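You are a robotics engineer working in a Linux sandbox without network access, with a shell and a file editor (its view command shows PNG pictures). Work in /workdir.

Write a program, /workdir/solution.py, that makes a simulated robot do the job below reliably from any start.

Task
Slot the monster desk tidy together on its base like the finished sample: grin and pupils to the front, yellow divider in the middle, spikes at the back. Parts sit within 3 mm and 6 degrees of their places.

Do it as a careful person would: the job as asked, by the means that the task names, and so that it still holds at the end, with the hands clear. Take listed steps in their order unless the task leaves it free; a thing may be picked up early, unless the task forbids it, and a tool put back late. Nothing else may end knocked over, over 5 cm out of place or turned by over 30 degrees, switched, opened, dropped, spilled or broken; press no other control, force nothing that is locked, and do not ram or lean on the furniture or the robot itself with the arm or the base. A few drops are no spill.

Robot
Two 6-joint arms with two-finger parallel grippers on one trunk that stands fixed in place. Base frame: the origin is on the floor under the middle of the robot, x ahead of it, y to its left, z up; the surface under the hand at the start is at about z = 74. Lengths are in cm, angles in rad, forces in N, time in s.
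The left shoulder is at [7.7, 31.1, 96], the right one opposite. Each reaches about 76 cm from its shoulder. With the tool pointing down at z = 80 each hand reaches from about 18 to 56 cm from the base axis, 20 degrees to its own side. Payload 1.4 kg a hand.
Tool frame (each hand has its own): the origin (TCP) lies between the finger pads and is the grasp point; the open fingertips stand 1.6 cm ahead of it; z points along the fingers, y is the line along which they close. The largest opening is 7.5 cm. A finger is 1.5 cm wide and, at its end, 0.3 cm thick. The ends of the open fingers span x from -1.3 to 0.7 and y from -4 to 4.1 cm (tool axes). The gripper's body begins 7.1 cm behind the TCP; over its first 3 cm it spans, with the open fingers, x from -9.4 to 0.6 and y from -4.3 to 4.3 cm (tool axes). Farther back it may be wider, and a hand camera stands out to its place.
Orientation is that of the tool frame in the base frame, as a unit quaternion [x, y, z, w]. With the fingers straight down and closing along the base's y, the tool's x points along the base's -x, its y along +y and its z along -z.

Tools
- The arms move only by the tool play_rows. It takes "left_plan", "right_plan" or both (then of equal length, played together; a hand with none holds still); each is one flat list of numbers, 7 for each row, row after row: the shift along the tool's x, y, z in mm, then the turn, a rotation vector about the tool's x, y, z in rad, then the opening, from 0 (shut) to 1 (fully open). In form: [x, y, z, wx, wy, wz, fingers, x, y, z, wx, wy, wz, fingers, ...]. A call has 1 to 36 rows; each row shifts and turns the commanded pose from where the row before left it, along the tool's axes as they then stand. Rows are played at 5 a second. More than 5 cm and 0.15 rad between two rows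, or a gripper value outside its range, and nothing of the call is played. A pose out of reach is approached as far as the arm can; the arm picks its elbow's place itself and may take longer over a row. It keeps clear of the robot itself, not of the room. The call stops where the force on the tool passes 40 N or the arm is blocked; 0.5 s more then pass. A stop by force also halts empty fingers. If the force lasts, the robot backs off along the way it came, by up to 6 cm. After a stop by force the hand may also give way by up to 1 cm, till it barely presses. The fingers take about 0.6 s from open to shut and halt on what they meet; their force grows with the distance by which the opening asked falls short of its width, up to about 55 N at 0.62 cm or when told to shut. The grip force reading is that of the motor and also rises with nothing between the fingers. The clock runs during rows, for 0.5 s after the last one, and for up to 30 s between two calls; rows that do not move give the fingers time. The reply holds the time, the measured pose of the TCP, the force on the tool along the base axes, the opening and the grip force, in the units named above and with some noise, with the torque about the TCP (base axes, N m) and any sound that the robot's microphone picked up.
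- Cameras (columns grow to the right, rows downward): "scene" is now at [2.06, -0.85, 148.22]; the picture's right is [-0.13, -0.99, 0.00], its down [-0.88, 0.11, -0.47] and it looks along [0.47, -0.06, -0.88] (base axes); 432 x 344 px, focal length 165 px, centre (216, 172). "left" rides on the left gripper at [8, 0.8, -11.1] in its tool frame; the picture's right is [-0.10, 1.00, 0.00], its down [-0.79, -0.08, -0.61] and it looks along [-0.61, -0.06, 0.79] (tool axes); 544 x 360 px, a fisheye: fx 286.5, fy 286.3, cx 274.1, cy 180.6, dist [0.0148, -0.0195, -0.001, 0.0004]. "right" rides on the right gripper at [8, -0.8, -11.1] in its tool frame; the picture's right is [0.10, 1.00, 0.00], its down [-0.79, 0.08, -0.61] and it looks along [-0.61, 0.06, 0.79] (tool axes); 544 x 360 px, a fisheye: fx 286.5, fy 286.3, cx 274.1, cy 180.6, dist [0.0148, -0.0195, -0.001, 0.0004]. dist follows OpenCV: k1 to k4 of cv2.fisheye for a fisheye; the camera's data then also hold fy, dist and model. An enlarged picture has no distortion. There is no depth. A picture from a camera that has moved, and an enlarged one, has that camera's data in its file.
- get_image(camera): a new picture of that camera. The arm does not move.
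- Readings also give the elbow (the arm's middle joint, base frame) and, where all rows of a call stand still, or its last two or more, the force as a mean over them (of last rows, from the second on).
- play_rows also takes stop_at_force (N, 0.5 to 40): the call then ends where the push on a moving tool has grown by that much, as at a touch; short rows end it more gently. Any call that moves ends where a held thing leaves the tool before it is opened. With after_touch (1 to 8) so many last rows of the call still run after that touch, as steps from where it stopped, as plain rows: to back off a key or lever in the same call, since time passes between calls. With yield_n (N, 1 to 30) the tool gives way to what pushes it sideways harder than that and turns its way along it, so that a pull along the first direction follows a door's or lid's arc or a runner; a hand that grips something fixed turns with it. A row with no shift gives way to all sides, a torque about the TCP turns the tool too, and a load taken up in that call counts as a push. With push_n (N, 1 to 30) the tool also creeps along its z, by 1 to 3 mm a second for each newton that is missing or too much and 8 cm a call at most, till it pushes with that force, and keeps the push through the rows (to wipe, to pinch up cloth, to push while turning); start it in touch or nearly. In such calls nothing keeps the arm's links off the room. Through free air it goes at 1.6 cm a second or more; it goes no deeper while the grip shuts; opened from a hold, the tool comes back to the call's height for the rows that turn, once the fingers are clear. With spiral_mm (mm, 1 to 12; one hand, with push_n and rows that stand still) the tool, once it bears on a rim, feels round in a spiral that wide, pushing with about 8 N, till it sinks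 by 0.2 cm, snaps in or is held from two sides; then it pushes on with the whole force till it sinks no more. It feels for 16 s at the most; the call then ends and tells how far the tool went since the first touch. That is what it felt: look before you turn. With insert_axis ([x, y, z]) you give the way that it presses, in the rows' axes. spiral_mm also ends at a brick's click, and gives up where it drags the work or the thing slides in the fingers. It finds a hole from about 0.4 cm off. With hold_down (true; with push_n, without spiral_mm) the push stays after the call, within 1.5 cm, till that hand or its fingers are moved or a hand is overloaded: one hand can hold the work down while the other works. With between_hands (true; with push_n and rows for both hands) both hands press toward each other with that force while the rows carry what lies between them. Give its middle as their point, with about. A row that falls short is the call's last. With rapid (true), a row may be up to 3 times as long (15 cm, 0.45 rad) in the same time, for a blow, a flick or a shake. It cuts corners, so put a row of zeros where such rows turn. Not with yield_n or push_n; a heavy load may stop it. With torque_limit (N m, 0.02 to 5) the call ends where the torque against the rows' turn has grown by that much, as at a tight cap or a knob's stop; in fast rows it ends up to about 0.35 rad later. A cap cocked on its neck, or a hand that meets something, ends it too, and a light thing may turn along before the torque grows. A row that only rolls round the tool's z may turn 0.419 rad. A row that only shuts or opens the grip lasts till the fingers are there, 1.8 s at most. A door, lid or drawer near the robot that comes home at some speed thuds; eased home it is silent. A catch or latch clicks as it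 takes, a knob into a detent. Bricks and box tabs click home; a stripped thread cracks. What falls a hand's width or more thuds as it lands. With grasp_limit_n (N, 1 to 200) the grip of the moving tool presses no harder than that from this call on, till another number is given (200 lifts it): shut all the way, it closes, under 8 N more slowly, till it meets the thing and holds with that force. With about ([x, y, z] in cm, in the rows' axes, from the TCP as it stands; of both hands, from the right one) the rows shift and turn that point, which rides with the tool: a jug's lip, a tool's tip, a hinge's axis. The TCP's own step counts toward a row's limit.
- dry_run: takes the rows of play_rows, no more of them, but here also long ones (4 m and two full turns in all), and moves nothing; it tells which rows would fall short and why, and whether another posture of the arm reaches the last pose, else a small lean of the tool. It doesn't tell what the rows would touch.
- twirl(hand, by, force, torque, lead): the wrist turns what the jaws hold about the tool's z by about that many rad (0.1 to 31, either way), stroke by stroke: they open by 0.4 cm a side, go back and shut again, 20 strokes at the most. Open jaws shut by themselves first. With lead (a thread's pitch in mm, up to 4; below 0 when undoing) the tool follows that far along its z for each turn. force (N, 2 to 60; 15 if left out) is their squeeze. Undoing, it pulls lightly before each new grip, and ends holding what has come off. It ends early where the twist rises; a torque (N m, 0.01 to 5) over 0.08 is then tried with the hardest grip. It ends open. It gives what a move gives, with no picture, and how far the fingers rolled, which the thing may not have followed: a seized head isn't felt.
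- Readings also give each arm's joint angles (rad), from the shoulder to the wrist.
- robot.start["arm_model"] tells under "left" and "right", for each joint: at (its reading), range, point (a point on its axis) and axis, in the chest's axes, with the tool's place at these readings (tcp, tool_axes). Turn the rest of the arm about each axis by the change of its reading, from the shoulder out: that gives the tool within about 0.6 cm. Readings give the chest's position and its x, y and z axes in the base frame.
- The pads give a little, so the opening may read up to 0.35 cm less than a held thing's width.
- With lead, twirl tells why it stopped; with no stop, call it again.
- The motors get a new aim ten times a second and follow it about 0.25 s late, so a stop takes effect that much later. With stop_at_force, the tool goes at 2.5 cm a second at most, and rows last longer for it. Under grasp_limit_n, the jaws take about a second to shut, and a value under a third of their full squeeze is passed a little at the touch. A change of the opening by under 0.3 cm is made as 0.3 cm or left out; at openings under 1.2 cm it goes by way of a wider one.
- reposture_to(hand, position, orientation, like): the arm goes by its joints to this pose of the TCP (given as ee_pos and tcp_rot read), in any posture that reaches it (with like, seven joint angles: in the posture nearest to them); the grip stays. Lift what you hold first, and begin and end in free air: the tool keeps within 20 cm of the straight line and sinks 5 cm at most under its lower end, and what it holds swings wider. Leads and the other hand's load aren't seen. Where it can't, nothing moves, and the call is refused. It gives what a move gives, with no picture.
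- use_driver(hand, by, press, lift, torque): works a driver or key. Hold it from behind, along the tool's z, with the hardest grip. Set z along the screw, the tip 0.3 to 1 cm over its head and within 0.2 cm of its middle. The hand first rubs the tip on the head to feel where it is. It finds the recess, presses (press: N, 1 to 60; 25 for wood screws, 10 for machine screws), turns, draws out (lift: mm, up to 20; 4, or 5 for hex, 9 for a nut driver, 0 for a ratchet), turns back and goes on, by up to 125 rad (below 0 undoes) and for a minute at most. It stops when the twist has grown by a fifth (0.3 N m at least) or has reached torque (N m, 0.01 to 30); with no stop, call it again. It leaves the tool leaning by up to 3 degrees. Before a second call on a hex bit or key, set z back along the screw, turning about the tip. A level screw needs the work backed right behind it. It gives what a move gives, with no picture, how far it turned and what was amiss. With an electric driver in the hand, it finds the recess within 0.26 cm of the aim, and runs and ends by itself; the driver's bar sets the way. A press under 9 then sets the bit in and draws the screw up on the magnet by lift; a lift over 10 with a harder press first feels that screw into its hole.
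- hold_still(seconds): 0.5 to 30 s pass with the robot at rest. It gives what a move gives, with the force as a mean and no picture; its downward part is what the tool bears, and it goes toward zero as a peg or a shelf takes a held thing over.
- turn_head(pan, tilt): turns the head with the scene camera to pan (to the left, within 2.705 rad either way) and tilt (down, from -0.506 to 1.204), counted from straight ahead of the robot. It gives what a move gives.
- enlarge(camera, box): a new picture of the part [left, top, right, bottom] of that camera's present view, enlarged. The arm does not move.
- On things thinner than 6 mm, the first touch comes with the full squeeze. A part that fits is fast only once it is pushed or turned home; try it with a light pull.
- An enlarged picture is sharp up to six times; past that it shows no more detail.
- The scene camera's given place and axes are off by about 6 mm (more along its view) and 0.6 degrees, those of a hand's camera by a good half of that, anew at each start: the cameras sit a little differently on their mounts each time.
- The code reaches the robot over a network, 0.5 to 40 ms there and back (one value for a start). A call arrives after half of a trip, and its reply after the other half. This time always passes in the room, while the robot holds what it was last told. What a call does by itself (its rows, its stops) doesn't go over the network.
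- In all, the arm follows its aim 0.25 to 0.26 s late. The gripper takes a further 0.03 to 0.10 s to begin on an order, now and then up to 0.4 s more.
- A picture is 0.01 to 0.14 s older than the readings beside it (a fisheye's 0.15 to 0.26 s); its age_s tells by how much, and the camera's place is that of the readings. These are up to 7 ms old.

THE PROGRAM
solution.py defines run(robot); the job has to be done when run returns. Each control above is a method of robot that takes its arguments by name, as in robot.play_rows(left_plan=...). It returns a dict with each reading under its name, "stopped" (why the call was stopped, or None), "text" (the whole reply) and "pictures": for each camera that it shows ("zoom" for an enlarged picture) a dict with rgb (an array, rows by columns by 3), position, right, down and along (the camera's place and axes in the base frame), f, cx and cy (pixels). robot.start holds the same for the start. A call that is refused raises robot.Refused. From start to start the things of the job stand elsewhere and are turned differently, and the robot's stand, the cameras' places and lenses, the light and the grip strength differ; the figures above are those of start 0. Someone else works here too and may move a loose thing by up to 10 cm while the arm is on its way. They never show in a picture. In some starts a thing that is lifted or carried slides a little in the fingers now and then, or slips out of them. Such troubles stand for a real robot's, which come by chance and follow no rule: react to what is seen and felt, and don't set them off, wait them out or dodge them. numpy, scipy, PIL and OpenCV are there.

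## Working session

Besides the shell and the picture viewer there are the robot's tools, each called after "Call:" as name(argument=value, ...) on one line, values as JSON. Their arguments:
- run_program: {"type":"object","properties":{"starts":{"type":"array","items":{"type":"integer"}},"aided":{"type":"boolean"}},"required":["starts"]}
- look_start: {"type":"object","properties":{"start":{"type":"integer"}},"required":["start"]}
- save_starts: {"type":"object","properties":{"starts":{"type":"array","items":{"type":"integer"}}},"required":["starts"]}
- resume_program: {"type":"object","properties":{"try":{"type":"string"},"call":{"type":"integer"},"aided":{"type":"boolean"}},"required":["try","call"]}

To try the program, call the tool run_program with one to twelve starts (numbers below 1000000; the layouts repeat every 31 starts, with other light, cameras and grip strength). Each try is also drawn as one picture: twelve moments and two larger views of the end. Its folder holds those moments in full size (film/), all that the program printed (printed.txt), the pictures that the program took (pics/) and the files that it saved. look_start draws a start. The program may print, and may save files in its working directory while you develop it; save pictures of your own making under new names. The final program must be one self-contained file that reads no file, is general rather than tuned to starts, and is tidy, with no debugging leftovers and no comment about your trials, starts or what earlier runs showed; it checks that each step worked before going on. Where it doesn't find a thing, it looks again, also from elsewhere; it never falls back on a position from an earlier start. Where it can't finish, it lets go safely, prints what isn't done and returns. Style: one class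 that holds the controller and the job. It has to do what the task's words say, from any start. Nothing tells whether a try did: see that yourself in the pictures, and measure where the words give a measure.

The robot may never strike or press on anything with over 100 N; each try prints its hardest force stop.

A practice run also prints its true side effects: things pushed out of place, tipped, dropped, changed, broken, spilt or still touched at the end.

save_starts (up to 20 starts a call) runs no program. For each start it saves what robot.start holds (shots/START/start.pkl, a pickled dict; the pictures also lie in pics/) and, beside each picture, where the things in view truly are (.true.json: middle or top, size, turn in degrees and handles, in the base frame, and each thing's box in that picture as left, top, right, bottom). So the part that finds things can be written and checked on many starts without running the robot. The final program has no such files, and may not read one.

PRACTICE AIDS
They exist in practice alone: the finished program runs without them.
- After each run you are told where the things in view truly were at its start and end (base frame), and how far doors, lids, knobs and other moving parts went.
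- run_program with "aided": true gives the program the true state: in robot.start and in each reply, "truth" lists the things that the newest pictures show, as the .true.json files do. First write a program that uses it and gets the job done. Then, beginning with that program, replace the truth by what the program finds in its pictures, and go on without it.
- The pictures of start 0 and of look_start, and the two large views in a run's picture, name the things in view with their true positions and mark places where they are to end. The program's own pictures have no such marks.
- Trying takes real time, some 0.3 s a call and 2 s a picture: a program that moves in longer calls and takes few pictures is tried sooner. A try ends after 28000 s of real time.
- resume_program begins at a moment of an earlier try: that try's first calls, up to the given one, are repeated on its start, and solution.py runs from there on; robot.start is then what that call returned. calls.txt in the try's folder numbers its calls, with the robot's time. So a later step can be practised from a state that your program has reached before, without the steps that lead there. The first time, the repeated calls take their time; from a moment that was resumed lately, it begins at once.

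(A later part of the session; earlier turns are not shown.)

```bash
cd /workdir; cat src/10_head.py; cat src/30_vision.py
```

```text
"""Slots the monster desk tidy together on its base.

The head camera finds the parts. Each part is then picked up by the hand that
can best reach both ends of its trip and is steered into place by fitting the
parts' outlines to the pictures of both hand cameras.

Lengths are in cm and angles in rad; poses are 4 x 4 matrices. A part's own
axes are x across it, y from its front to its back and z up from its foot.
"""
import itertools
from types import SimpleNamespace as Record

import cv2
import numpy as np
from scipy.spatial import ConvexHull
from scipy.spatial.transform import Rotation

DEGREE = np.pi / 180
X, Y, Z = np.eye(3)
HANDS = {"left": 1, "right": -1}
OTHER = {"left": "right", "right": "left"}

# The arms.
SHOULDER = np.array([6.0, 30.0, 96.0])
SHOULDER_OFFSET, UPPER_ARM, FOREARM, ELBOW_KINK = 2.0, 26.4, 25.22, 0.24
WRIST_LINK, TOOL_LENGTH, TOOL_OFFSET = 7.39, 16.63, 4.4
JOINT_RANGE = np.array([[-2.583, 3.019], [-1.536, 2.059], [0.035, 3.054],
                        [-1.536, 1.536], [0.035, 3.107], [-2.059, 2.059]])
MAX_STRETCH, MAX_OPENING, FINGERTIP = 51.0, 7.5, 1.6
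TOOL_DOWN = np.diag([-1.0, 1.0, -1.0, 1.0])

# The kit.
TABLE_Z, BOARD_Z = 74.0, 74.9
THICKNESS, SLOT_WIDTH, CHAMFER = 0.6, 0.68, 0.15
BASE_HEIGHT, GROOVE_DEPTH, GROOVE_X, GROOVE_LENGTH = 1.4, 0.7, 5.0, 11.35
WALL_HEIGHT, SLOT_PITCH, TAB_X, TAB_HEIGHT = 8.0, 4.0, 2.6, 1.2
EYE_RADIUS, EYE_MIDDLE, EYE_THICKNESS = 1.7, 1.3, 1.6

# Colour classes and their typical red, green and blue.
GREY, WOOD, PURPLE, ORANGE, YELLOW, GREEN, UNKNOWN = range(7)
TINTS = np.array([[1, 1, 1], [1, 0.8, 0.56], [0.8, 0.54, 1], [1, 0.5, 0.19],
                  [1, 0.79, 0.22], [0.75, 1, 0.39]])
TINTS = TINTS / np.linalg.norm(TINTS, axis=1)[:, None]


def shift(x=0.0, y=0.0, z=0.0):
    pose = np.eye(4)
    pose[:3, 3] = x, y, z
    return pose


def turn(vector, about=(0.0, 0.0, 0.0)):
    pose = np.eye(4)
    pose[:3, :3] = cv2.Rodrigues(np.asarray(vector, float))[0]
    pose[:3, 3] = about - pose[:3, :3] @ about
    return pose


def frame(x_axis, y_axis, z_axis, origin):
    left, _, right = np.linalg.svd(np.array([x_axis, y_axis, z_axis], float).T)
    pose = shift(*origin)
    pose[:3, :3] = left @ right
    return pose


def inverse(pose):
    return np.linalg.inv(pose)


def place(pose, points):
    """Points carried by one pose, or by each of a stack of poses."""
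    moved = np.asarray(points, float) @ np.swapaxes(pose[..., :3, :3], -1, -2)
    return moved + (pose[:3, 3] if pose.ndim == 2 else pose[:, None, :3, 3])


def gap(pose, goal):
    """The shift and the rotation vector, in common axes, from a pose to a goal."""
    rotation = Rotation.from_matrix(goal[:3, :3] @ pose[:3, :3].T).as_rotvec()
    return np.r_[goal[:3, 3] - pose[:3, 3], rotation]


def nudged(pose, step):
    return shift(*step[:3]) @ turn(step[3:], pose[:3, 3]) @ pose


def length(vectors):
    return np.linalg.norm(vectors, axis=-1)


def unit(vectors):
    return vectors / (length(vectors)[..., None] + 1e-12)


def solid(corners):
    """A convex body as its corners and its outward planes."""
    corners = np.asarray(corners, float)
    planes = np.unique(ConvexHull(corners).equations.round(5), axis=0)
    return Record(corners=corners, planes=planes)


def block(xs, ys, zs):
    return solid(list(itertools.product(xs, ys, zs)))


def plate(outline, thickness):
    return solid([(x, y, z) for x, z in outline for y in (-thickness / 2, thickness / 2)])


def edge(start, end, face, other_face, colour, mark=False):
    """Spots along an edge: place, direction, two face normals, colour and kind.

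    The rim of a dark mark has the surface's normal and the way into the mark.
    """
    start, end = np.asarray(start, float), np.asarray(end, float)
    count = max(1, round(length(end - start) / 0.2))
    spots = start + (np.arange(count)[:, None] + 0.5) / count * (end - start)
    shared = np.r_[unit(end - start), face, other_face, colour, mark]
    return np.c_[spots, np.tile(shared, (count, 1))]


def prism_edges(outline, thickness, colour):
    """The outer edges of a plate whose outline runs anticlockwise in x and z."""
    corners = np.array([(x, 0.0, z) for x, z in outline])
    sides = np.roll(corners, -1, axis=0) - corners
    normals = unit(np.cross(sides, Y))
    half, edges = Y * thickness / 2, []
    for i, (corner, side) in enumerate(zip(corners, sides)):
        edges += [edge(corner + s * half, corner + side + s * half, s * Y, normals[i], colour)
                  for s in (-1, 1)]
        if sides[i - 1] @ normals[i] > 1e-6:
            edges.append(edge(corner - half, corner + half, normals[i - 1], normals[i], colour))
    return edges


def mark_edges(corners, normal, colour):
    corners = np.asarray(corners, float)
    edges = []
    for start, end in zip(corners, np.roll(corners, -1, axis=0)):
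        inward = unit(np.cross(normal, end - start))
        inward *= np.sign(inward @ (corners.mean(axis=0) - start))
        edges.append(edge(start, end, normal, inward, colour, mark=True))
    return edges


def shape(solids, edges=()):
    corners = np.vstack([piece.corners for piece in solids])
    low, high = corners.min(axis=0), corners.max(axis=0)
    return Record(solids=solids, edges=np.vstack([np.zeros((0, 14)), *edges]), low=low, high=high,
                  middle=(low + high) / 2, radius=length(high - low) / 2,
                  box=block(*zip(low, high)))


def placed_edges(pose, edges):
    axes = edges[:, 3:12].reshape(-1, 3, 3) @ pose[:3, :3].T
    return np.c_[place(pose, edges[:, :3]), axes.reshape(-1, 9), edges[:, 12:]]


def joined(pieces):
    """One shape from pairs of a shape and its pose."""
    solids = [solid(place(pose, part.corners)) for piece, pose in pieces for part in piece.solids]
    return shape(solids, [placed_edges(pose, piece.edges) for piece, pose in pieces])


def slot_outline(x, mouth, end):
    """A slot's corners in their anticlockwise order round the panel."""
    way = np.sign(end - mouth)
    half = way * SLOT_WIDTH / 2
    near = [(half + way * CHAMFER, mouth), (half, mouth + way * CHAMFER), (half, end)]
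    return [(x - dx, z) for dx, z in near] + [(x + dx, z) for dx, z in near[::-1]]


def comb(half_width, slots, heights):
    """The teeth between a panel's slots."""
    cuts = [x + s * SLOT_WIDTH / 2 for x in slots for s in (-1, 1)]
    return [block(xs, (-THICKNESS / 2, THICKNESS / 2), heights)
            for xs in np.reshape([-half_width, *cuts, half_width], (-1, 2))]


def side_shape():
    half, top = 5.6, GROOVE_DEPTH + WALL_HEIGHT
    floor, slots = top - WALL_HEIGHT / 2, (-SLOT_PITCH, 0.0, SLOT_PITCH)
    outline = [(-half, 0), (half, 0), (half, top)]
    for x in slots[::-1]:
        outline += slot_outline(x, top, floor)
    outline.append((-half, top))
    solids = comb(half, [], (0, floor)) + comb(half, slots, (floor, top))
    return shape(solids, prism_edges(outline, THICKNESS, PURPLE))


def cross_shape(colour, top, crests=(), marks=()):
    half, roof, slots = 6.6, WALL_HEIGHT / 2 + 0.04, (-GROOVE_X, GROOVE_X)
    outline = [(-half, 0), *slot_outline(slots[0], 0, roof), *slot_outline(slots[1], 0, roof),
               (half, 0), (half, top), *itertools.chain(*crests), (-half, top)]
    solids = comb(half, slots, (0, roof)) + comb(half, [], (roof, top))
    solids += [plate(crest, THICKNESS) for crest in crests]
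    return shape(solids, prism_edges(outline, THICKNESS, colour) + list(marks))


def face_shape():
    top, tip = WALL_HEIGHT, WALL_HEIGHT + TAB_HEIGHT
    tabs = [[(x + 0.6, top), (x + 0.6, tip - 0.12), (x + 0.5, tip), (x - 0.5, tip),
             (x - 0.6, tip - 0.12), (x - 0.6, top)] for x in (TAB_X, -TAB_X)]
    grin = [(4.0 * np.cos(a), -THICKNESS / 2, 6.0 - 3.4 * np.sin(a))
            for a in np.linspace(0, np.pi, 19)]
    return cross_shape(GREEN, top, tabs, mark_edges(grin, -Y, GREEN)[:-1])


def spiked_shape():
    spikes = [[(x + 2.0, 9.5), (x, 12.0), (x - 2.0, 9.5)] for x in (4.4, 0.0, -4.4)]
    return cross_shape(ORANGE, 9.5, spikes)


def eye_shape():
    start = np.arcsin(EYE_MIDDLE / EYE_RADIUS)
    outline = [(EYE_RADIUS * np.cos(a), EYE_MIDDLE + EYE_RADIUS * np.sin(a))
               for a in np.linspace(-start, np.pi + start, 25)]
    pupil = [(0.75 * np.cos(a), -EYE_THICKNESS / 2 - 0.02, 1.2 + 0.75 * np.sin(a))
             for a in np.arange(24) * np.pi / 12]
    socket = [(-0.65, -0.35, 0), (0.65, -0.35, 0), (0.65, 0.35, 0), (-0.65, 0.35, 0)]
    edges = prism_edges(outline, EYE_THICKNESS, GREY)
    edges += mark_edges(pupil, -Y, GREY) + mark_edges(socket, -Z, GREY)
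    return shape([plate(outline[::3], EYE_THICKNESS)], edges)


def base_shape():
    half, depth, top = 7.48, 13.56, BASE_HEIGHT
    outline = [(-half, 0.02), (half, 0.02), (half, top - 0.02), (-half, top - 0.02)]
    edges = prism_edges(outline, depth, WOOD)
    for x in (-GROOVE_X, GROOVE_X):
        edges += mark_edges([(x + a * SLOT_WIDTH / 2, b * GROOVE_LENGTH / 2, top)
                             for a, b in ((-1, -1), (1, -1), (1, 1), (-1, 1))], Z, WOOD)
    return shape([plate(outline, depth)], edges)


def gripper_shape(opening):
    solids = [block((-9.6, 0.8), (-4.5, 4.5), (-9.3, -6.0)),
              block((-9.4, -1.3), (-3.1, 3.1), (-20.0, -9.3))]
    for side in (-1, 1):
        def section(z, back, thickness):
            return [(x, side * (opening / 2 + y), z) for x in (back, 0.75) for y in (0, thickness)]
        levels = [section(FINGERTIP, -0.7, 0.3), section(-0.2, -2.4, 0.9),
                  section(-4.2, -6.4, 2.7), section(-5.2, -9.5, 3.0) + section(-6.0, -9.5, 3.0)]
        solids += [solid(a + b) for a, b in zip(levels, levels[1:])]
    return shape(solids)


SHAPES = {"base": base_shape(), "side": side_shape(), "divider": cross_shape(YELLOW, WALL_HEIGHT),
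          "spiked": spiked_shape(), "face": face_shape(), "eye": eye_shape(),
          "stand": shape([block((-3.0, 3.0), ys, (0, 2.0)) for ys in ((-1.4, -0.36), (0.36, 1.4))])}
PANEL_COLOURS = {"side": PURPLE, "divider": YELLOW, "spiked": ORANGE, "face": GREEN}

# Each seat's kind of part and its pose on the base.
SEATS = {
    "left side": ("side", shift(-GROOVE_X, 0, BASE_HEIGHT - GROOVE_DEPTH) @ turn(Z * np.pi / 2)),
    "right side": ("side", shift(GROOVE_X, 0, BASE_HEIGHT - GROOVE_DEPTH) @ turn(Z * np.pi / 2)),
    "divider": ("divider", shift(0, 0, BASE_HEIGHT)),
    "spikes": ("spiked", shift(0, SLOT_PITCH, BASE_HEIGHT)),
    "face": ("face", shift(0, -SLOT_PITCH, BASE_HEIGHT)),
    "left eye": ("eye", shift(-TAB_X, -SLOT_PITCH, BASE_HEIGHT + WALL_HEIGHT)),
    "right eye": ("eye", shift(TAB_X, -SLOT_PITCH, BASE_HEIGHT + WALL_HEIGHT)),
}
SHAPES["sample"] = joined([(SHAPES["base"], np.eye(4))]
                          + [(SHAPES[kind], pose) for kind, pose in SEATS.values()])

    # ---------------------------------------------------------------- pictures

    def make_view(self, camera, picture, pose, doubt):
        """A white-balanced, colour-labelled picture with its camera's likely pose."""
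        image = cv2.GaussianBlur(picture["rgb"].astype(np.float32), (0, 0), 0.8)
        coarse = image[::4, ::4].reshape(-1, 3)
        for limit in (0.27, 0.14):
            balanced = coarse / self.cast[camera]
            high, low = balanced.max(axis=1), balanced.min(axis=1)
            plain = (high - low < limit * high) & (low > 50) & (coarse.max(axis=1) < 240)
            if plain.mean() > 0.08:
                cast = np.median(unit(coarse[plain]), axis=0)
                self.cast[camera] = cast / cast.mean()
        image = (image / self.cast[camera]).astype(np.float32)
        hue, depth, _ = cv2.split(cv2.cvtColor(image, cv2.COLOR_RGB2HSV))
        label = np.select(
            [depth < 0.16, (hue > 250) & (hue < 315) & (depth > 0.24),
             (hue > 10) & (hue < 33) & (depth > 0.66), (hue > 33) & (hue < 64) & (depth > 0.57),
             (hue > 64) & (hue < 140) & (depth > 0.3), (hue > 15) & (hue < 75)],
            [GREY, PURPLE, ORANGE, YELLOW, GREEN, WOOD], UNKNOWN).astype(np.uint8)
        return Record(camera=camera, image=image, label=label, focal=picture["f"],
                      centre=np.array([picture["cx"], picture["cy"]]) - 0.5,
                      size=np.array(label.shape[::-1]), pose=pose, prior=pose, doubt=doubt,
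                      screens=self.robot_bodies())

    @staticmethod
    def camera_pose(picture):
        return frame(picture["right"], picture["down"], picture["along"], picture["position"])

    @staticmethod
    def project(view, points):
        local = place(inverse(view.pose), points)
        return view.centre + view.focal * local[..., :2] / np.maximum(local[..., 2:], 0.5)

    @staticmethod
    def unproject(view, pixels, height):
        """Where the rays through these pixels meet a level plane."""
        flat = (np.asarray(pixels, float) - view.centre) / view.focal
        rays = np.concatenate([flat, np.ones_like(flat[..., :1])], axis=-1) @ view.pose[:3, :3].T
        return view.pose[:3, 3] + rays * (height - view.pose[2, 3]) / rays[..., 2:]

    @staticmethod
    def sample(image, pixels, method=cv2.INTER_LINEAR):
        return cv2.remap(image, pixels.astype(np.float32), None, method,
                         borderMode=cv2.BORDER_REPLICATE)

    @staticmethod
    def hidden(points, camera, bodies):
        """Which points have one of the bodies between them and the camera."""
        blocked = np.zeros(len(points), bool)
        for body in bodies:
            back = inverse(body.pose)
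            starts = place(back, points)
            rays = place(back, camera) - starts
            nearest = np.clip(((body.shape.middle - starts) * rays).sum(1) / length(rays) ** 2, 0, 1)
            near = length(starts + nearest[:, None] * rays - body.shape.middle) < body.shape.radius
            near = np.flatnonzero(near & ~blocked)
            for piece in body.shape.solids if len(near) else ():
                normals, offsets = piece.planes[:, :3], piece.planes[:, 3]
                height = starts[near] @ normals.T + offsets + 0.015
                slope = rays[near] @ normals.T + 1e-12
                enter = np.where(slope < 0, -height / slope, 0).max(axis=1)
                leave = np.where(slope > 0, -height / slope, 1).min(axis=1)
                blocked[near] |= np.maximum(enter, 0) < np.minimum(leave, 1)
        return blocked

    def outline(self, view, body, screens=None):
        """The spots of a body's silhouette and dark marks that the view shows."""
        edges = body.shape.edges
        sight = unit(place(inverse(body.pose), view.pose[:3, 3]) - edges[:, :3])
        first, second = (sight * edges[:, 6:9]).sum(1), (sight * edges[:, 9:12]).sum(1)
        keep = np.where(edges[:, 13] > 0, first > 0.2, first * second < 0)
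        edges = edges[keep & (np.abs((sight * edges[:, 3:6]).sum(1)) < 0.98)]
        points = place(body.pose, edges[:, :3])
        pixels = self.project(view, points)
        keep = ((pixels > 4) & (pixels < view.size - 5)).all(axis=1)
        keep &= (points - view.pose[:3, 3]) @ view.pose[:3, 2] > 3
        if screens is None:
            screens = self.bodies + view.screens
        screens = [body] + [other for other in screens if other is not body]
        return edges[keep][~self.hidden(points[keep], view.pose[:3, 3], screens)]

    def trace(self, view, pose, edges):
        """Outline spots in the room and in the picture, with outward picture normals."""
        points = place(pose, edges[:, :3])
        pixels = self.project(view, points)
        outward = edges[:, 9:12] + edges[:, 6:9] * (1 - edges[:, 13:])
        along, out = (self.project(view, place(pose, edges[:, :3] + 0.01 * way)) - pixels
                      for way in (edges[:, 3:6], outward))
        normals = unit(along)[..., ::-1] * (1, -1)
        return points, pixels, normals * np.sign((normals * out).sum(-1, keepdims=True))

    def find_edges(self, view, edges, pixels, normals, span):
        """How far out along its normal each spot's edge lies, and how clear it is."""
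        steps = np.arange(-span - 3, span + 4)
        grid = pixels[:, None] + normals[:, None] * steps[:, None]
        aside = normals[:, None, ::-1] * (1.2, -1.2)
        profile = sum(self.sample(view.image, grid + k * aside) for k in (-1, 0, 1)) / 3
        change = profile[:, 2:] - profile[:, :-2]
        colour, mark = edges[:, 12].astype(int), edges[:, 13:] > 0
        tint = TINTS[colour][:, None] * (colour != GREY)[:, None, None]
        repaint = length(change - (change * tint).sum(-1, keepdims=True) * tint)
        strength = np.where(mark, np.maximum(-change.mean(-1), 0), repaint)
        own = self.sample(view.label, grid, cv2.INTER_NEAREST) == colour[:, None]
        before, here, after = strength[:, 1:-3], strength[:, 2:-2], strength[:, 3:-1]
        inside, outside = own[:, :-6] | own[:, 1:-5], own[:, 6:]
        exempt = mark | (colour == GREY)[:, None]
        clarity = here / (here + 8) * ((here >= before) & (here > after) & (here > 2.5))
        clarity = clarity * np.where(inside, 1, 0.15) * np.where(outside & ~exempt, 0.2, 1)
        clarity *= here / (here.max(axis=1, keepdims=True) + 1e-6) * 0.5 + 0.5
        best = np.argmax(clarity * np.exp(-0.5 * (steps[3:-3] / span) ** 2), axis=1)
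        before, here, after, clarity = (values[np.arange(len(best)), best]
                                        for values in (before, here, after, clarity))
        bend = np.minimum(before - 2 * here + after, -1e-6)
        return best - span + np.clip(0.5 * (before - after) / bend, -0.5, 0.5), clarity

    def match(self, view, edges, poses, reach):
        """For each pose, how well the outline parts the body's colour from the rest."""
        _, pixels, normals = self.trace(view, poses, edges)
        score = np.zeros(pixels.shape[:2])
        for colour in np.unique(edges[:, 12]):
            if colour == GREY:
                paint = view.image.min(axis=2) / 120
            else:
                paint = (view.label == colour).astype(np.float32)
            paint, mine = cv2.GaussianBlur(paint, (0, 0), reach * 0.7), edges[:, 12] == colour
            spots, step = pixels[:, mine], reach * normals[:, mine]
            score[:, mine] = self.sample(paint, spots - step) - self.sample(paint, spots + step)
        return score.mean(axis=1)

    def align_camera(self, view, angle):
        """Turns the camera by up to this angle till the known parts cover their colours."""
        edges = [placed_edges(body.pose, self.outline(view, body)) for body in self.landmarks()]
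        edges = np.vstack(edges)
        edges = edges[(edges[:, 13] == 0) & (edges[:, 12] != GREY)]
        if len(edges) < 30:
            return
        edges = edges[::len(edges) // 250 + 1]
        while angle * view.focal > 8:
            turns = [turn(view.pose[:3, :3] @ step, view.pose[:3, 3]) for step in itertools.product(
                *(np.linspace(-angle, angle, count) for count in (15, 15, 5)))]
            score = self.match(view, edges, np.array(turns), max(2.0, angle * view.focal / 9))
            view.pose = inverse(turns[np.argmax(score)]) @ view.pose
            angle /= 3

    def landmarks(self):
        return [body for body in self.bodies if len(body.shape.edges) and body.sure]

    def fit(self, views, loose=(), spans=(8, 5, 3, 3)):
        """Refines cameras and loose bodies together so that the outlines meet the edges.

        Each loose body comes with the doubt of its pose, along and about its own axes.
        Every body that takes part is left with the share of its outline that was found.
        """
        free = list(views) + [body for body, _ in loose]
        priors = [view.prior for view in views] + [body.pose for body, _ in loose]
        doubts = [view.doubt for view in views] + [doubt for _, doubt in loose]
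        slot = {id(thing): slice(6 * i, 6 * i + 6) for i, thing in enumerate(free)}
        stiffness = np.zeros((6 * len(free),) * 2)
        for thing, prior, doubt in zip(free, priors, doubts):
            axes = np.kron(np.eye(2), prior[:3, :3]) / np.asarray(doubt)
            stiffness[slot[id(thing)], slot[id(thing)]] = axes @ axes.T
        bodies = free[len(views):] + [body for body in self.landmarks() if id(body) not in slot]
        for stage, span in enumerate(spans):
            if stage % 2 == 0:
                pairs = [(view, body, self.outline(view, body)) for view in views for body in bodies]
                pairs = [pair for pair in pairs if len(pair[2]) > 5]
            targets = []
            for view, body, edges in pairs:
                _, pixels, normals = self.trace(view, body.pose, edges)
                offsets, clarity = self.find_edges(view, edges, pixels, normals, span)
                targets.append((pixels + offsets[:, None] * normals, normals, clarity))
            for scale in (span / 3, span / 5, span / 6):
                normal = stiffness.copy()
                pull = stiffness @ np.concatenate([gap(thing.pose, prior)
                                                   for thing, prior in zip(free, priors)])
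                found = []
                for (view, body, edges), (goals, normals, clarity) in zip(pairs, targets):
                    points = place(body.pose, edges[:, :3])
                    local = place(inverse(view.pose), points)
                    error = ((goals - self.project(view, points)) * normals).sum(1)
                    lean = -(normals * local[:, :2]).sum(1) / local[:, 2]
                    slope = np.c_[normals, lean] * view.focal / local[:, 2:] @ view.pose[:3, :3].T
                    rows = np.zeros((len(points), len(pull)))
                    for thing, sign in ((view, -1), (body, 1)):
                        if id(thing) in slot:
                            lever = np.cross(points - thing.pose[:3, 3], slope)
                            rows[:, slot[id(thing)]] = sign * np.c_[slope, lever]
                    weight = 0.5 * clarity / (1 + (error / scale) ** 2) * body.weight
                    normal += rows.T @ (rows * weight[:, None])
                    pull += rows.T @ (weight * error)
                    found.append((np.abs(error) < 1.3) & (clarity > 0.12))
                step = np.linalg.solve(normal, pull)
                for thing in free:
                    thing.pose = nudged(thing.pose, step[slot[id(thing)]])
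        spread = np.linalg.inv(normal)
        for thing in free:
            thing.spread = spread[slot[id(thing)], slot[id(thing)]]
        for thing in list(views) + bodies:
            hits = [hit for pair, hit in zip(pairs, found) if pair[0] is thing or pair[1] is thing]
            thing.spots = sum(int(hit.sum()) for hit in hits)
            thing.support = thing.spots / max(sum(map(len, hits)), 1)
```

```bash
cd /workdir; cat dev/lib0.py; cat dev/t5.py; cat dev/draw.py
```

```text
import numpy as np, cv2, pickle, time, os
from scipy.spatial.transform import Rotation as Rot
np.set_printoptions(precision=3,suppress=True,linewidth=200)
def T_(R,p):
    T=np.eye(4);T[:3,:3]=R;T[:3,3]=p;return T
def inv(T): return T_(T[:3,:3].T,-T[:3,:3].T@T[:3,3])
def rv(v): return Rot.from_rotvec(v).as_matrix()
def lg(R): return Rot.from_matrix(R).as_rotvec()
DOWN=np.diag([-1.,1,-1])
def Rz(d): return rv([0,0,np.radians(d)])
def Ry(d): return rv([0,np.radians(d),0])
def Rx(d): return rv([np.radians(d),0,0])
class Dev:
    def __init__(s,robot):
        s.r=robot; s.last=robot.start; s.log=[]
        s.cmd={h:s.pose(h) for h in('left','right')}
        s.open={h:min(1,s.last[h+'_grip_width']/7.5) for h in('left','right')}
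    def pose(s,h): return T_(Rot.from_quat(s.last[h+'_tcp_rot']).as_matrix(),s.last[h+'_ee_pos'])
    def upd(s,r):
        s.last={**s.last,**r}
    def rows(s,h,T,step=3,ang=0.12,op=None):
        A=s.cmd[h]; d=T[:3,3]-A[:3,3]; w=lg(A[:3,:3].T@T[:3,:3])
        n=max(1,int(np.ceil(max(np.linalg.norm(d)/step,np.linalg.norm(w)/ang))))
        out=[]
        for i in range(n):
            R=A[:3,:3]@rv(w*i/n)
            out.append([*(R.T@d/n*10),*(w/n),s.open[h] if op is None else op])
        return out
    def go(s,h,T,step=3,ang=0.12,op=None,still=0,quiet=False,**kw):
        rows=s.rows(h,T,step,ang,op)
        if op is not None: s.open[h]=op
        rows+=[[0,0,0,0,0,0,s.open[h]]]*still
        for i in range(0,len(rows),36):
            r=s.r.play_rows(**{h+'_plan':[float(x) for row in rows[i:i+36] for x in row]},**kw)
            s.upd(r)
        s.cmd[h]=T.copy()
        P=s.pose(h)
        if not quiet: print('go',h,'t',r['t'],'cmd',T[:3,3],'err',P[:3,3]-T[:3,3],'rot',np.degrees(lg(P[:3,:3]@T[:3,:3].T)),'F',r[h+'_wrist_force'],'w',r[h+'_grip_width'],r['stopped'],list(r.get('pictures',{})))
        return r
    def pic(s,cam,box=None,tag=''):
        r=s.r.get_image(camera=cam) if box is None else s.r.enlarge(camera=cam,box=[float(b) for b in box])
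        p=r['pictures'][cam if box is None else 'zoom']
        s.log.append(dict(tag=tag,cam=cam,box=box,pic=p,truth=r.get('truth'),state={k:v for k,v in s.last.items() if k not in('pictures','arm_model','truth')}))
        return p
    def save(s): pickle.dump(s.log,open('log.pkl','wb'))
LIM=np.array([[-2.583,3.019],[-1.536,2.059],[0.035,3.054],[-1.536,1.536],[0.035,3.107],[-2.059,2.059]])
def ik(h,T):
    """returns joints(6), stretch"""
    s=1 if h=='left' else -1
    R=T[:3,:3]; W=T[:3,3]-4.4*R[:,0]-16.63*R[:,2]-np.array([6,30*s,96])
    az=np.arctan2(W[1],W[0]); rad=np.array([np.cos(az),np.sin(az),0]); lat=np.array([-np.sin(az),np.cos(az),0])
    z=R[:,2]; pitch=np.arctan2(z@rad,z[2])%(2*np.pi)
    u=np.sin(pitch)*rad+np.cos(pitch)*np.array([0,0,1])
    r=np.hypot(W[0],W[1])-2-7.39*np.sin(pitch); hh=W[2]-7.39*np.cos(pitch)
    D=np.hypot(r,hh); c=(D*D-26.4**2-25.22**2)/(2*26.4*25.22)
    e=np.arccos(np.clip(c,-1,1))
    q2=np.arctan2(r,hh)-np.arctan2(25.22*np.sin(e),26.4+25.22*np.cos(e))
    q4=e+0.240; q5=pitch-q2-q4
    side=np.arcsin(np.clip(z@lat,-1,1))
    x0=np.cross(lat,u)
    q7=np.arctan2(np.cross(x0,R[:,0])@z,x0@R[:,0])
    return np.array([-s*az,q2,q4,q5,np.pi/2+s*side,-s*q7]),D
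def margin(h,T):
    q,D=ik(h,T)
    return min((q-LIM[:,0]).min(),(LIM[:,1]-q).min(),(51.0-D)/10)
def mount(h):
    s=1 if h=='left' else -1
    M=np.array([[-0.10*s,1,0],[-0.79,-0.08*s,-0.61],[-0.61,-0.06*s,0.79]]).T
    U,_,V=np.linalg.svd(M)
    return T_(U@V,[8,0.8*s,-11.1])
def camT(p): 
    M=np.array([p['right'],p['down'],p['along']]).T; U,_,V=np.linalg.svd(M)
    return T_(U@V,p['position'])
def look_pose(h,target,az,el,dist,up=15):
    """camera looks along azimuth az (deg), down by el; target 'up' deg off the axis, away from the fingers"""
    best=None
    v=np.array([np.cos(np.radians(el))*np.cos(np.radians(az)),np.cos(np.radians(el))*np.sin(np.radians(az)),-np.sin(np.radians(el))])
    right=np.array([-np.sin(np.radians(az)),np.cos(np.radians(az)),0])
    for roll in range(-180,180,10):
        C=np.array([right,np.cross(v,right),v]).T@Rz(roll)@Rx(-up)
        T=T_(C,np.array(target)-dist*v)@inv(mount(h))
        pts=np.array([[0,4,1.6],[0,-4,1.6],[-9.4,4.3,-7],[-9.4,-4.3,-7],[11,0,-10]])@T[:3,:3].T+T[:3,3]
        sc=min(margin(h,T),0.2)-abs(roll)*0.0005-max(0,80-pts[:,2].min())
        if best is None or sc>best[0]: best=(sc,T,roll,pts[:,2].min())
    return best
def project(p,X,C=None):
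    C=camT(p) if C is None else C
    Y=(np.atleast_2d(X)-C[:3,3])@C[:3,:3]
    xy=Y[:,:2]/Y[:,2:]
    if p.get('model')=='fisheye':
        r=np.hypot(*xy.T)+1e-12; t=np.arctan(r); k=p['dist']
        xy=xy*(t*(1+k[0]*t**2+k[1]*t**4+k[2]*t**6+k[3]*t**8)/r)[:,None]
    return xy*[p['f'],p.get('fy',p['f'])]+[p['cx'],p['cy']]
def look(d,h,target,az,el,dist,size,tag,up=12):
    sc,T,roll,zm=look_pose(h,target,az,el,dist,up)
    print(tag,'score',round(sc,2),'roll',roll,'zmin',round(zm,1))
    if sc<-0.1: return
    A=d.cmd[h].copy(); A[2,3]=max(A[2,3],94); B=T.copy(); B[2,3]=max(B[2,3],94)
    d.go(h,A,quiet=True); d.go(h,B,quiet=True); d.go(h,T,still=2)
    p=d.pic(h,tag=tag); c=project(p,target)[0]; w=size/dist*286/2+18
    c=np.clip(c,w,[544-w,360-w])
    d.pic(h,[c[0]-w,c[1]-w,c[0]+w,c[1]+w],tag=tag)
def fk(h,q):
    s=1 if h=='left' else -1; az=-s*q[0]; rad=np.array([np.cos(az),np.sin(az),0]); lat=np.array([-np.sin(az),np.cos(az),0]); up=np.array([0,0,1.])
    d=lambda a:np.sin(a)*rad+np.cos(a)*up
    u=d(q[1]+q[2]+q[3]); W=np.array([6,30*s,96])+2*rad+26.4*d(q[1])+25.22*d(q[1]+q[2]-0.24)+7.39*u
    sd=s*(q[4]-np.pi/2); z=np.cos(sd)*u+np.sin(sd)*lat; x0=np.cross(lat,u); x=x0*np.cos(q[5])-s*np.cross(z,x0)*np.sin(q[5])
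    return T_(np.array([x,np.cross(z,x),z]).T,W+4.4*x+16.63*z)
def jgo(d,h,T,still=2,**kw):
    A=d.pose(h); q0=ik(h,A)[0]; q1=ik(h,T)[0]; rows=[]
    n=max(2,int(np.abs(q1-q0).max()/0.06)+1)
    for i in range(1,n+1):
        B=fk(h,q0+(q1-q0)*i/n) if i<n else T; D=inv(A)@B; w=lg(D[:3,:3]); k=int(max(np.linalg.norm(w)/0.145,np.linalg.norm(D[:3,3])/4.8))+1
        for j in range(k): rows.append([*(rv(w*j/k).T@D[:3,3]*10/k),*(w/k),d.open[h]])
        A=B
    rows+=[[0,0,0,0,0,0,d.open[h]]]*still
    for i in range(0,len(rows),36):
        r=d.r.play_rows(**{h+'_plan':[float(x) for row in rows[i:i+36] for x in row]},**kw); d.upd(r)
    d.cmd[h]=T.copy(); P=d.pose(h)
    print('jgo',h,'err',P[:3,3]-T[:3,3],'rot',np.degrees(lg(P[:3,:3]@T[:3,:3].T)),r['stopped'])
import pickle,glob,time
exec(open('src/10_head.py').read()+'\nclass A:\n'+open('src/30_vision.py').read()+open('dev/draw.py').read())
np.set_printoptions(precision=2,suppress=True,linewidth=200)
def undist(p):
    if p.get('model')!='fisheye': return p
    K=np.array([[p['f'],0,p['cx']-.5],[0,p['fy'],p['cy']-.5],[0,0,1]]); K2=np.array([[330,0,349.5],[0,330,229.5],[0,0,1.]])
    return {**p,'rgb':cv2.fisheye.undistortImage(p['rgb'],K,np.array(p['dist']),Knew=K2,new_size=(700,400)),'f':330,'cx':350,'cy':230}
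out={};ims=[]
for f in sorted(glob.glob('runs/009_start*/log.pkl')):
    L=pickle.load(open(f,'rb')); tr=L[0]['truth']
    B=np.array([t for t in tr if t['name']=='face panel'][0]['centre'])+[4.5,17.5,-4.6]
    a=A(); a.cast={c:np.ones(3) for c in('left','right','scene')}; a.bodies=[]
    for k,o in(('base',(0,0)),('side',(-6,17.5)),('side',(-6,32)),('divider',(10,17.5)),('spiked',(6.5,33)),('face',(-4.5,-17.5)),('sample',(7.8,-32.5))):
        P=shift(B[0]+o[0],B[1]+o[1],74.9)@turn(-Z*np.pi/2)
        a.bodies.append(Record(shape=SHAPES[k],pose=P,sure=True,weight=1))
        if k not in('base','sample'): a.bodies.append(Record(shape=SHAPES['stand'],pose=P,sure=True,weight=1))
    res=[];t0=time.time()
    for e in L:
        if e['tag'] not in('cal','calz'): continue
        h=e['cam']; st=e['state']; T=shift(*st[h+'_ee_pos']); T[:3,:3]=Rotation.from_quat(st[h+'_tcp_rot']).as_matrix()
        C=a.camera_pose(e['pic']); g=Record(shape=gripper_shape(7.5),pose=T); a.robot_bodies=lambda:[g]
        v=a.make_view(h,undist(e['pic']),C,[1,1,1,.1,.1,.1])
        a.align_camera(v,7*DEGREE); g.pose=v.pose@inverse(C)@T; a.fit([v],spans=(10,6,4,3,3))
        res.append(dict(h=h,tag=e['tag'],T=T,C=C,V=v.pose,sup=v.support,spots=v.spots,q=np.array(st[h+'_joint angles'])[[0,1,3,4,5,6]],spread=v.spread))
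        if f[14:16]=='20' and e['tag']=='calz' and len(ims)<6: ims.append(overlay(a,v))
    print(f[9:16],len(res),'support',np.percentile([r['sup'] for r in res],[0,20,50]),round((time.time()-t0)/len(res),2))
    out[f[9:16]]=res
pickle.dump(out,open('dev/cal.pkl','wb'))
cv2.imwrite('v/m.png',montage(ims,3,0.55))
for k in list(out)[:1]:
    for r in out[k]:
        if r['tag']=='cal':
            D=inverse(r['C'])@r['V']; M=inverse(r['T'])@r['C']; g=gap(np.eye(4),M@D@inverse(M)); print(r['h'],g[:3],g[3:]/DEGREE,round(r['sup'],2))
def overlay(self,view,bodies=None,scale=2):
    im=cv2.resize(np.clip(view.image[...,::-1],0,255).astype(np.uint8),None,fx=scale,fy=scale,interpolation=cv2.INTER_CUBIC)
    for b in (self.bodies if bodies is None else bodies):
        if not len(b.shape.edges): continue
        e=self.outline(view,b)
        if not len(e): continue
        _,px,n=self.trace(view,b.pose,e); off,cl=self.find_edges(view,e,px,n,3)
        for q,o,c in zip(px,off,cl):
            cv2.circle(im,tuple(np.round(((q+.5)*scale-.5)*16).astype(int)),14,(255,0,0) if c<.12 else (0,255,0) if abs(o)<.7 else (0,255,255) if abs(o)<1.3 else (0,0,255),-1,shift=4)
    return im
def montage(ims,cols=3,scale=1.0):
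    h=max(i.shape[0] for i in ims); w=max(i.shape[1] for i in ims)
    rows=(len(ims)+cols-1)//cols
    M=np.zeros((rows*h,cols*w,3),np.uint8)
    for k,i in enumerate(ims):
        M[(k//cols)*h:(k//cols)*h+i.shape[0],(k%cols)*w:(k%cols)*w+i.shape[1]]=i
    if scale!=1: M=cv2.resize(M,None,fx=scale,fy=scale,interpolation=cv2.INTER_AREA if scale<1 else cv2.INTER_CUBIC)
    return M
```

View /workdir/v/m.png

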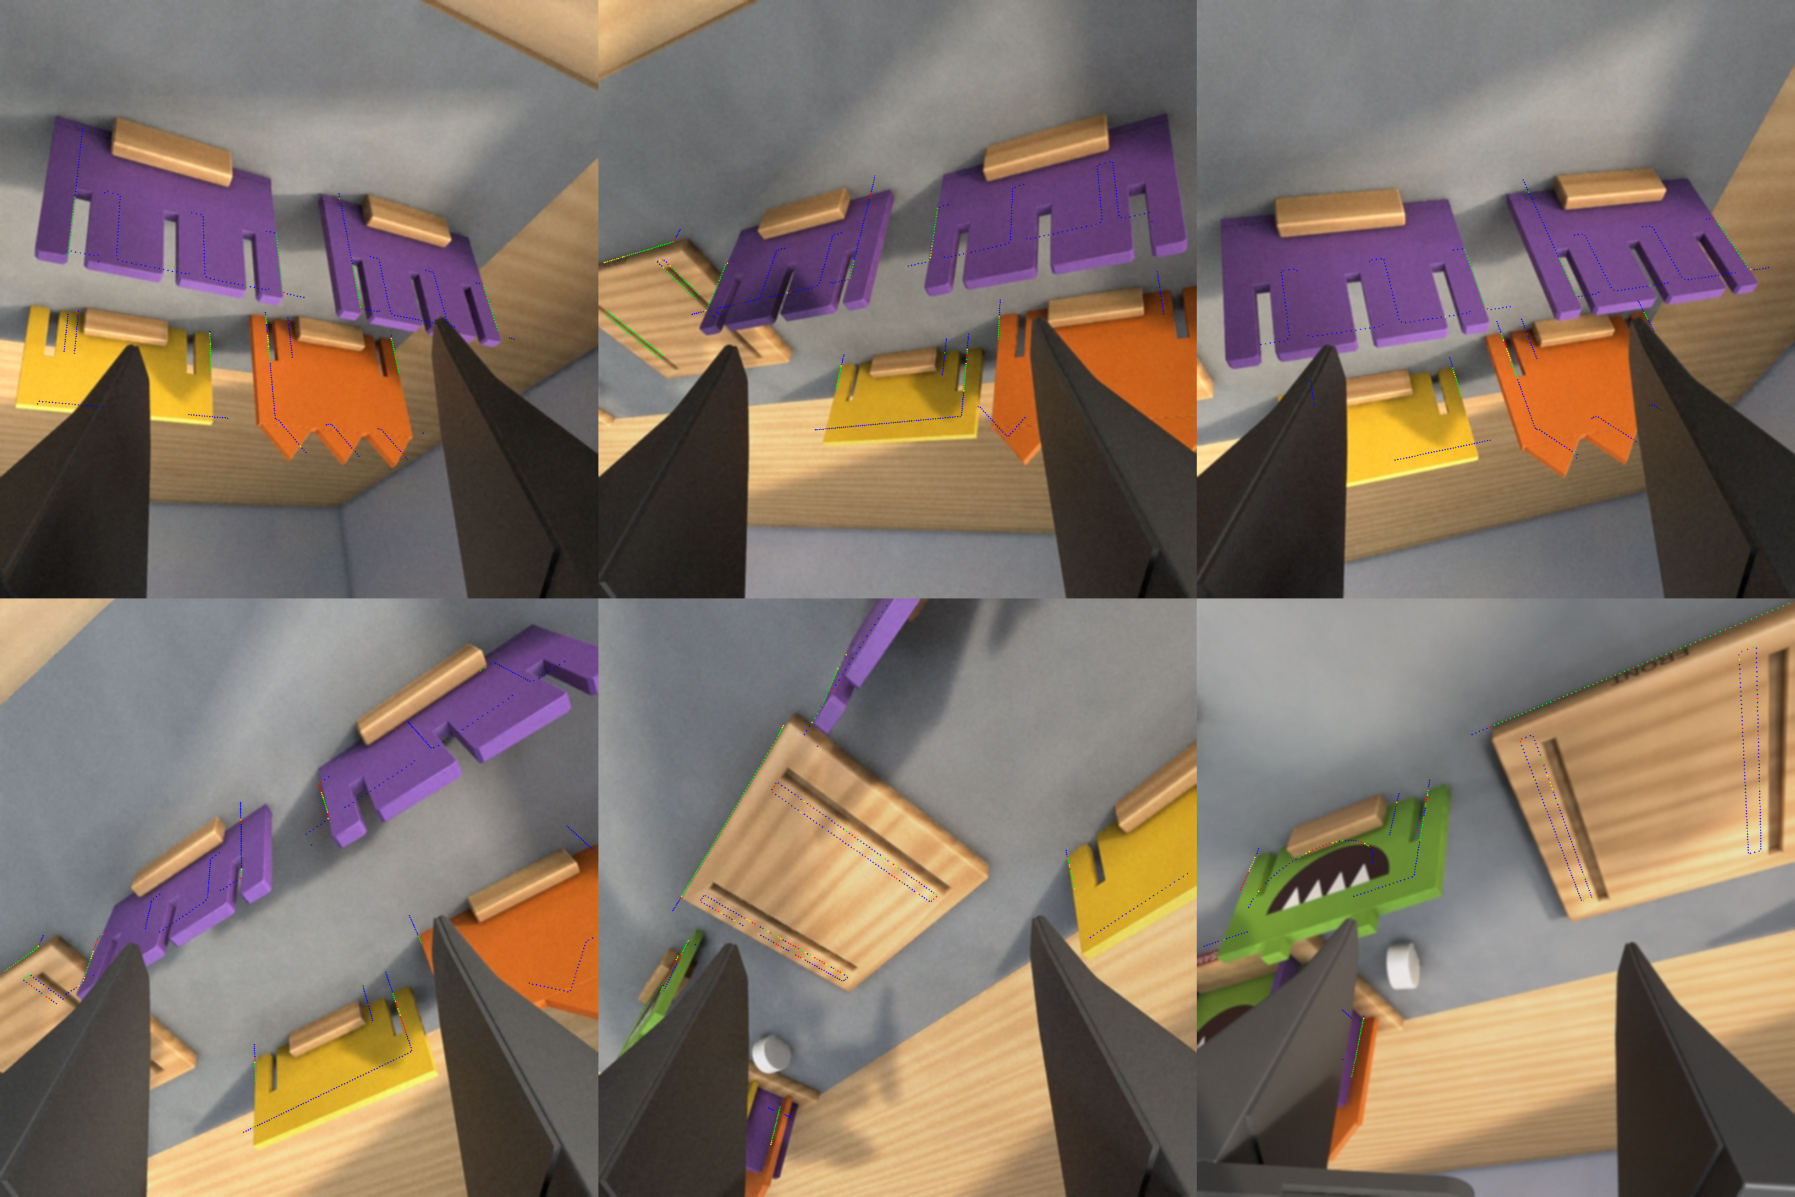

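View /workdir/start0/pics/000_scene.png

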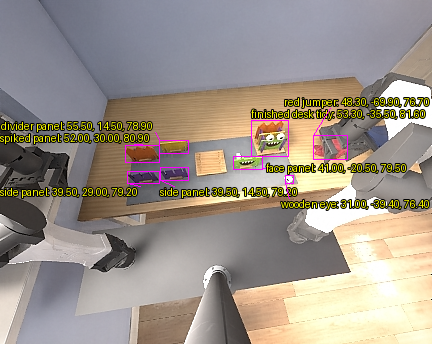

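```bash
cd /workdir; sed -i 's/normals = unit(np.cross(sides, Y))/normals = unit(np.cross(Y, sides))/' src/10_head.py; time python3 dev/t5.py
```

```text
start0/ 38 support [0.5  0.67 0.74] 0.39
start12 38 support [0.62 0.73 0.77] 0.36
start13 25 support [0.52 0.72 0.78] 0.34
start15 31 support [0.71 0.77 0.8 ] 0.37
start16 38 support [0.57 0.73 0.78] 0.38
start17 22 support [0.65 0.71 0.78] 0.38
start18 38 support [0.53 0.72 0.76] 0.37
start19 38 support [0.57 0.71 0.77] 0.38
start20 37 support [0.32 0.71 0.76] 0.4
start22 38 support [0.59 0.74 0.81] 0.37
start4/ 38 support [0.6  0.7  0.78] 0.4
start7/ 38 support [0.6  0.73 0.79] 0.37
left [-0.1   0.1   0.42] [-0.23  2.5   2.25] 0.67
left [-0.13  0.15  0.52] [-0.76  2.47  2.31] 0.65
left [-0.58  0.15  0.47] [-2.49  1.23  2.23] 0.83
left [-0.48  0.1   0.37] [-2.06  1.05  2.41] 0.7
left [-0.43  0.3   0.33] [-2.33  0.02  2.23] 0.81
left [-0.44  0.21  0.31] [-2.29  0.82  2.47] 0.8
left [-0.41  0.33  0.38] [-1.92 -1.07  2.39] 0.88
left [-0.55  0.27  0.18] [-1.26 -2.07  2.07] 0.9
left [-0.19  0.18  0.44] [-0.72 -1.98  2.6 ] 0.73
left [-0.5   0.28  0.57] [-2.1   1.97  2.18] 0.81
left [-0.33  0.14  0.4 ] [-2.11  0.48  2.43] 0.72
left [-0.35  0.23  0.38] [-2.12 -0.41  2.2 ] 0.8
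left [-0.35  0.11  0.38] [ 0.07 -2.12  2.08] 0.54
left [-0.19  0.28  0.54] [ 1.08 -1.87  2.17] 0.7
right [-0.06 -0.43 -0.6 ] [-0.2  -1.54  0.02] 0.71
right [ 0.07 -0.34 -0.28] [-1.1   0.36  0.54] 0.8
right [ 0.08 -0.49 -0.1 ] [-1.56  0.09  0.02] 0.75
right [-0.04 -0.29 -0.59] [ 0.93 -0.3  -0.56] 0.54
right [ 0.1  -0.48 -0.33] [-1.6  -0.29  0.42] 0.86
right [ 0.11 -0.13  0.03] [ 1.39 -0.82 -0.14] 0.5
right [ 0.05 -0.2  -0.19] [-0.72 -0.8   0.42] 0.74
right [ 0.   -0.37 -0.49] [ 0.11 -1.31 -0.23] 0.71
right [-0.02 -0.22 -0.33] [ 0.41 -1.07  0.19] 0.74
right [ 0.07 -0.21 -0.35] [ 0.62 -1.35  0.05] 0.67
right [-0.01 -0.18 -0.21] [ 0.58 -1.18  0.1 ] 0.65
right [ 0.07 -0.31 -0.44] [ 0.77 -1.28 -0.28] 0.62
right [ 0.1  -0.46 -0.29] [-0.91 -1.64  0.25] 0.84
right [ 0.02 -0.29 -0.35] [ 0.51 -1.31 -0.17] 0.68
real	2m39.338s
user	2m26.046s
sys	0m10.149s
```

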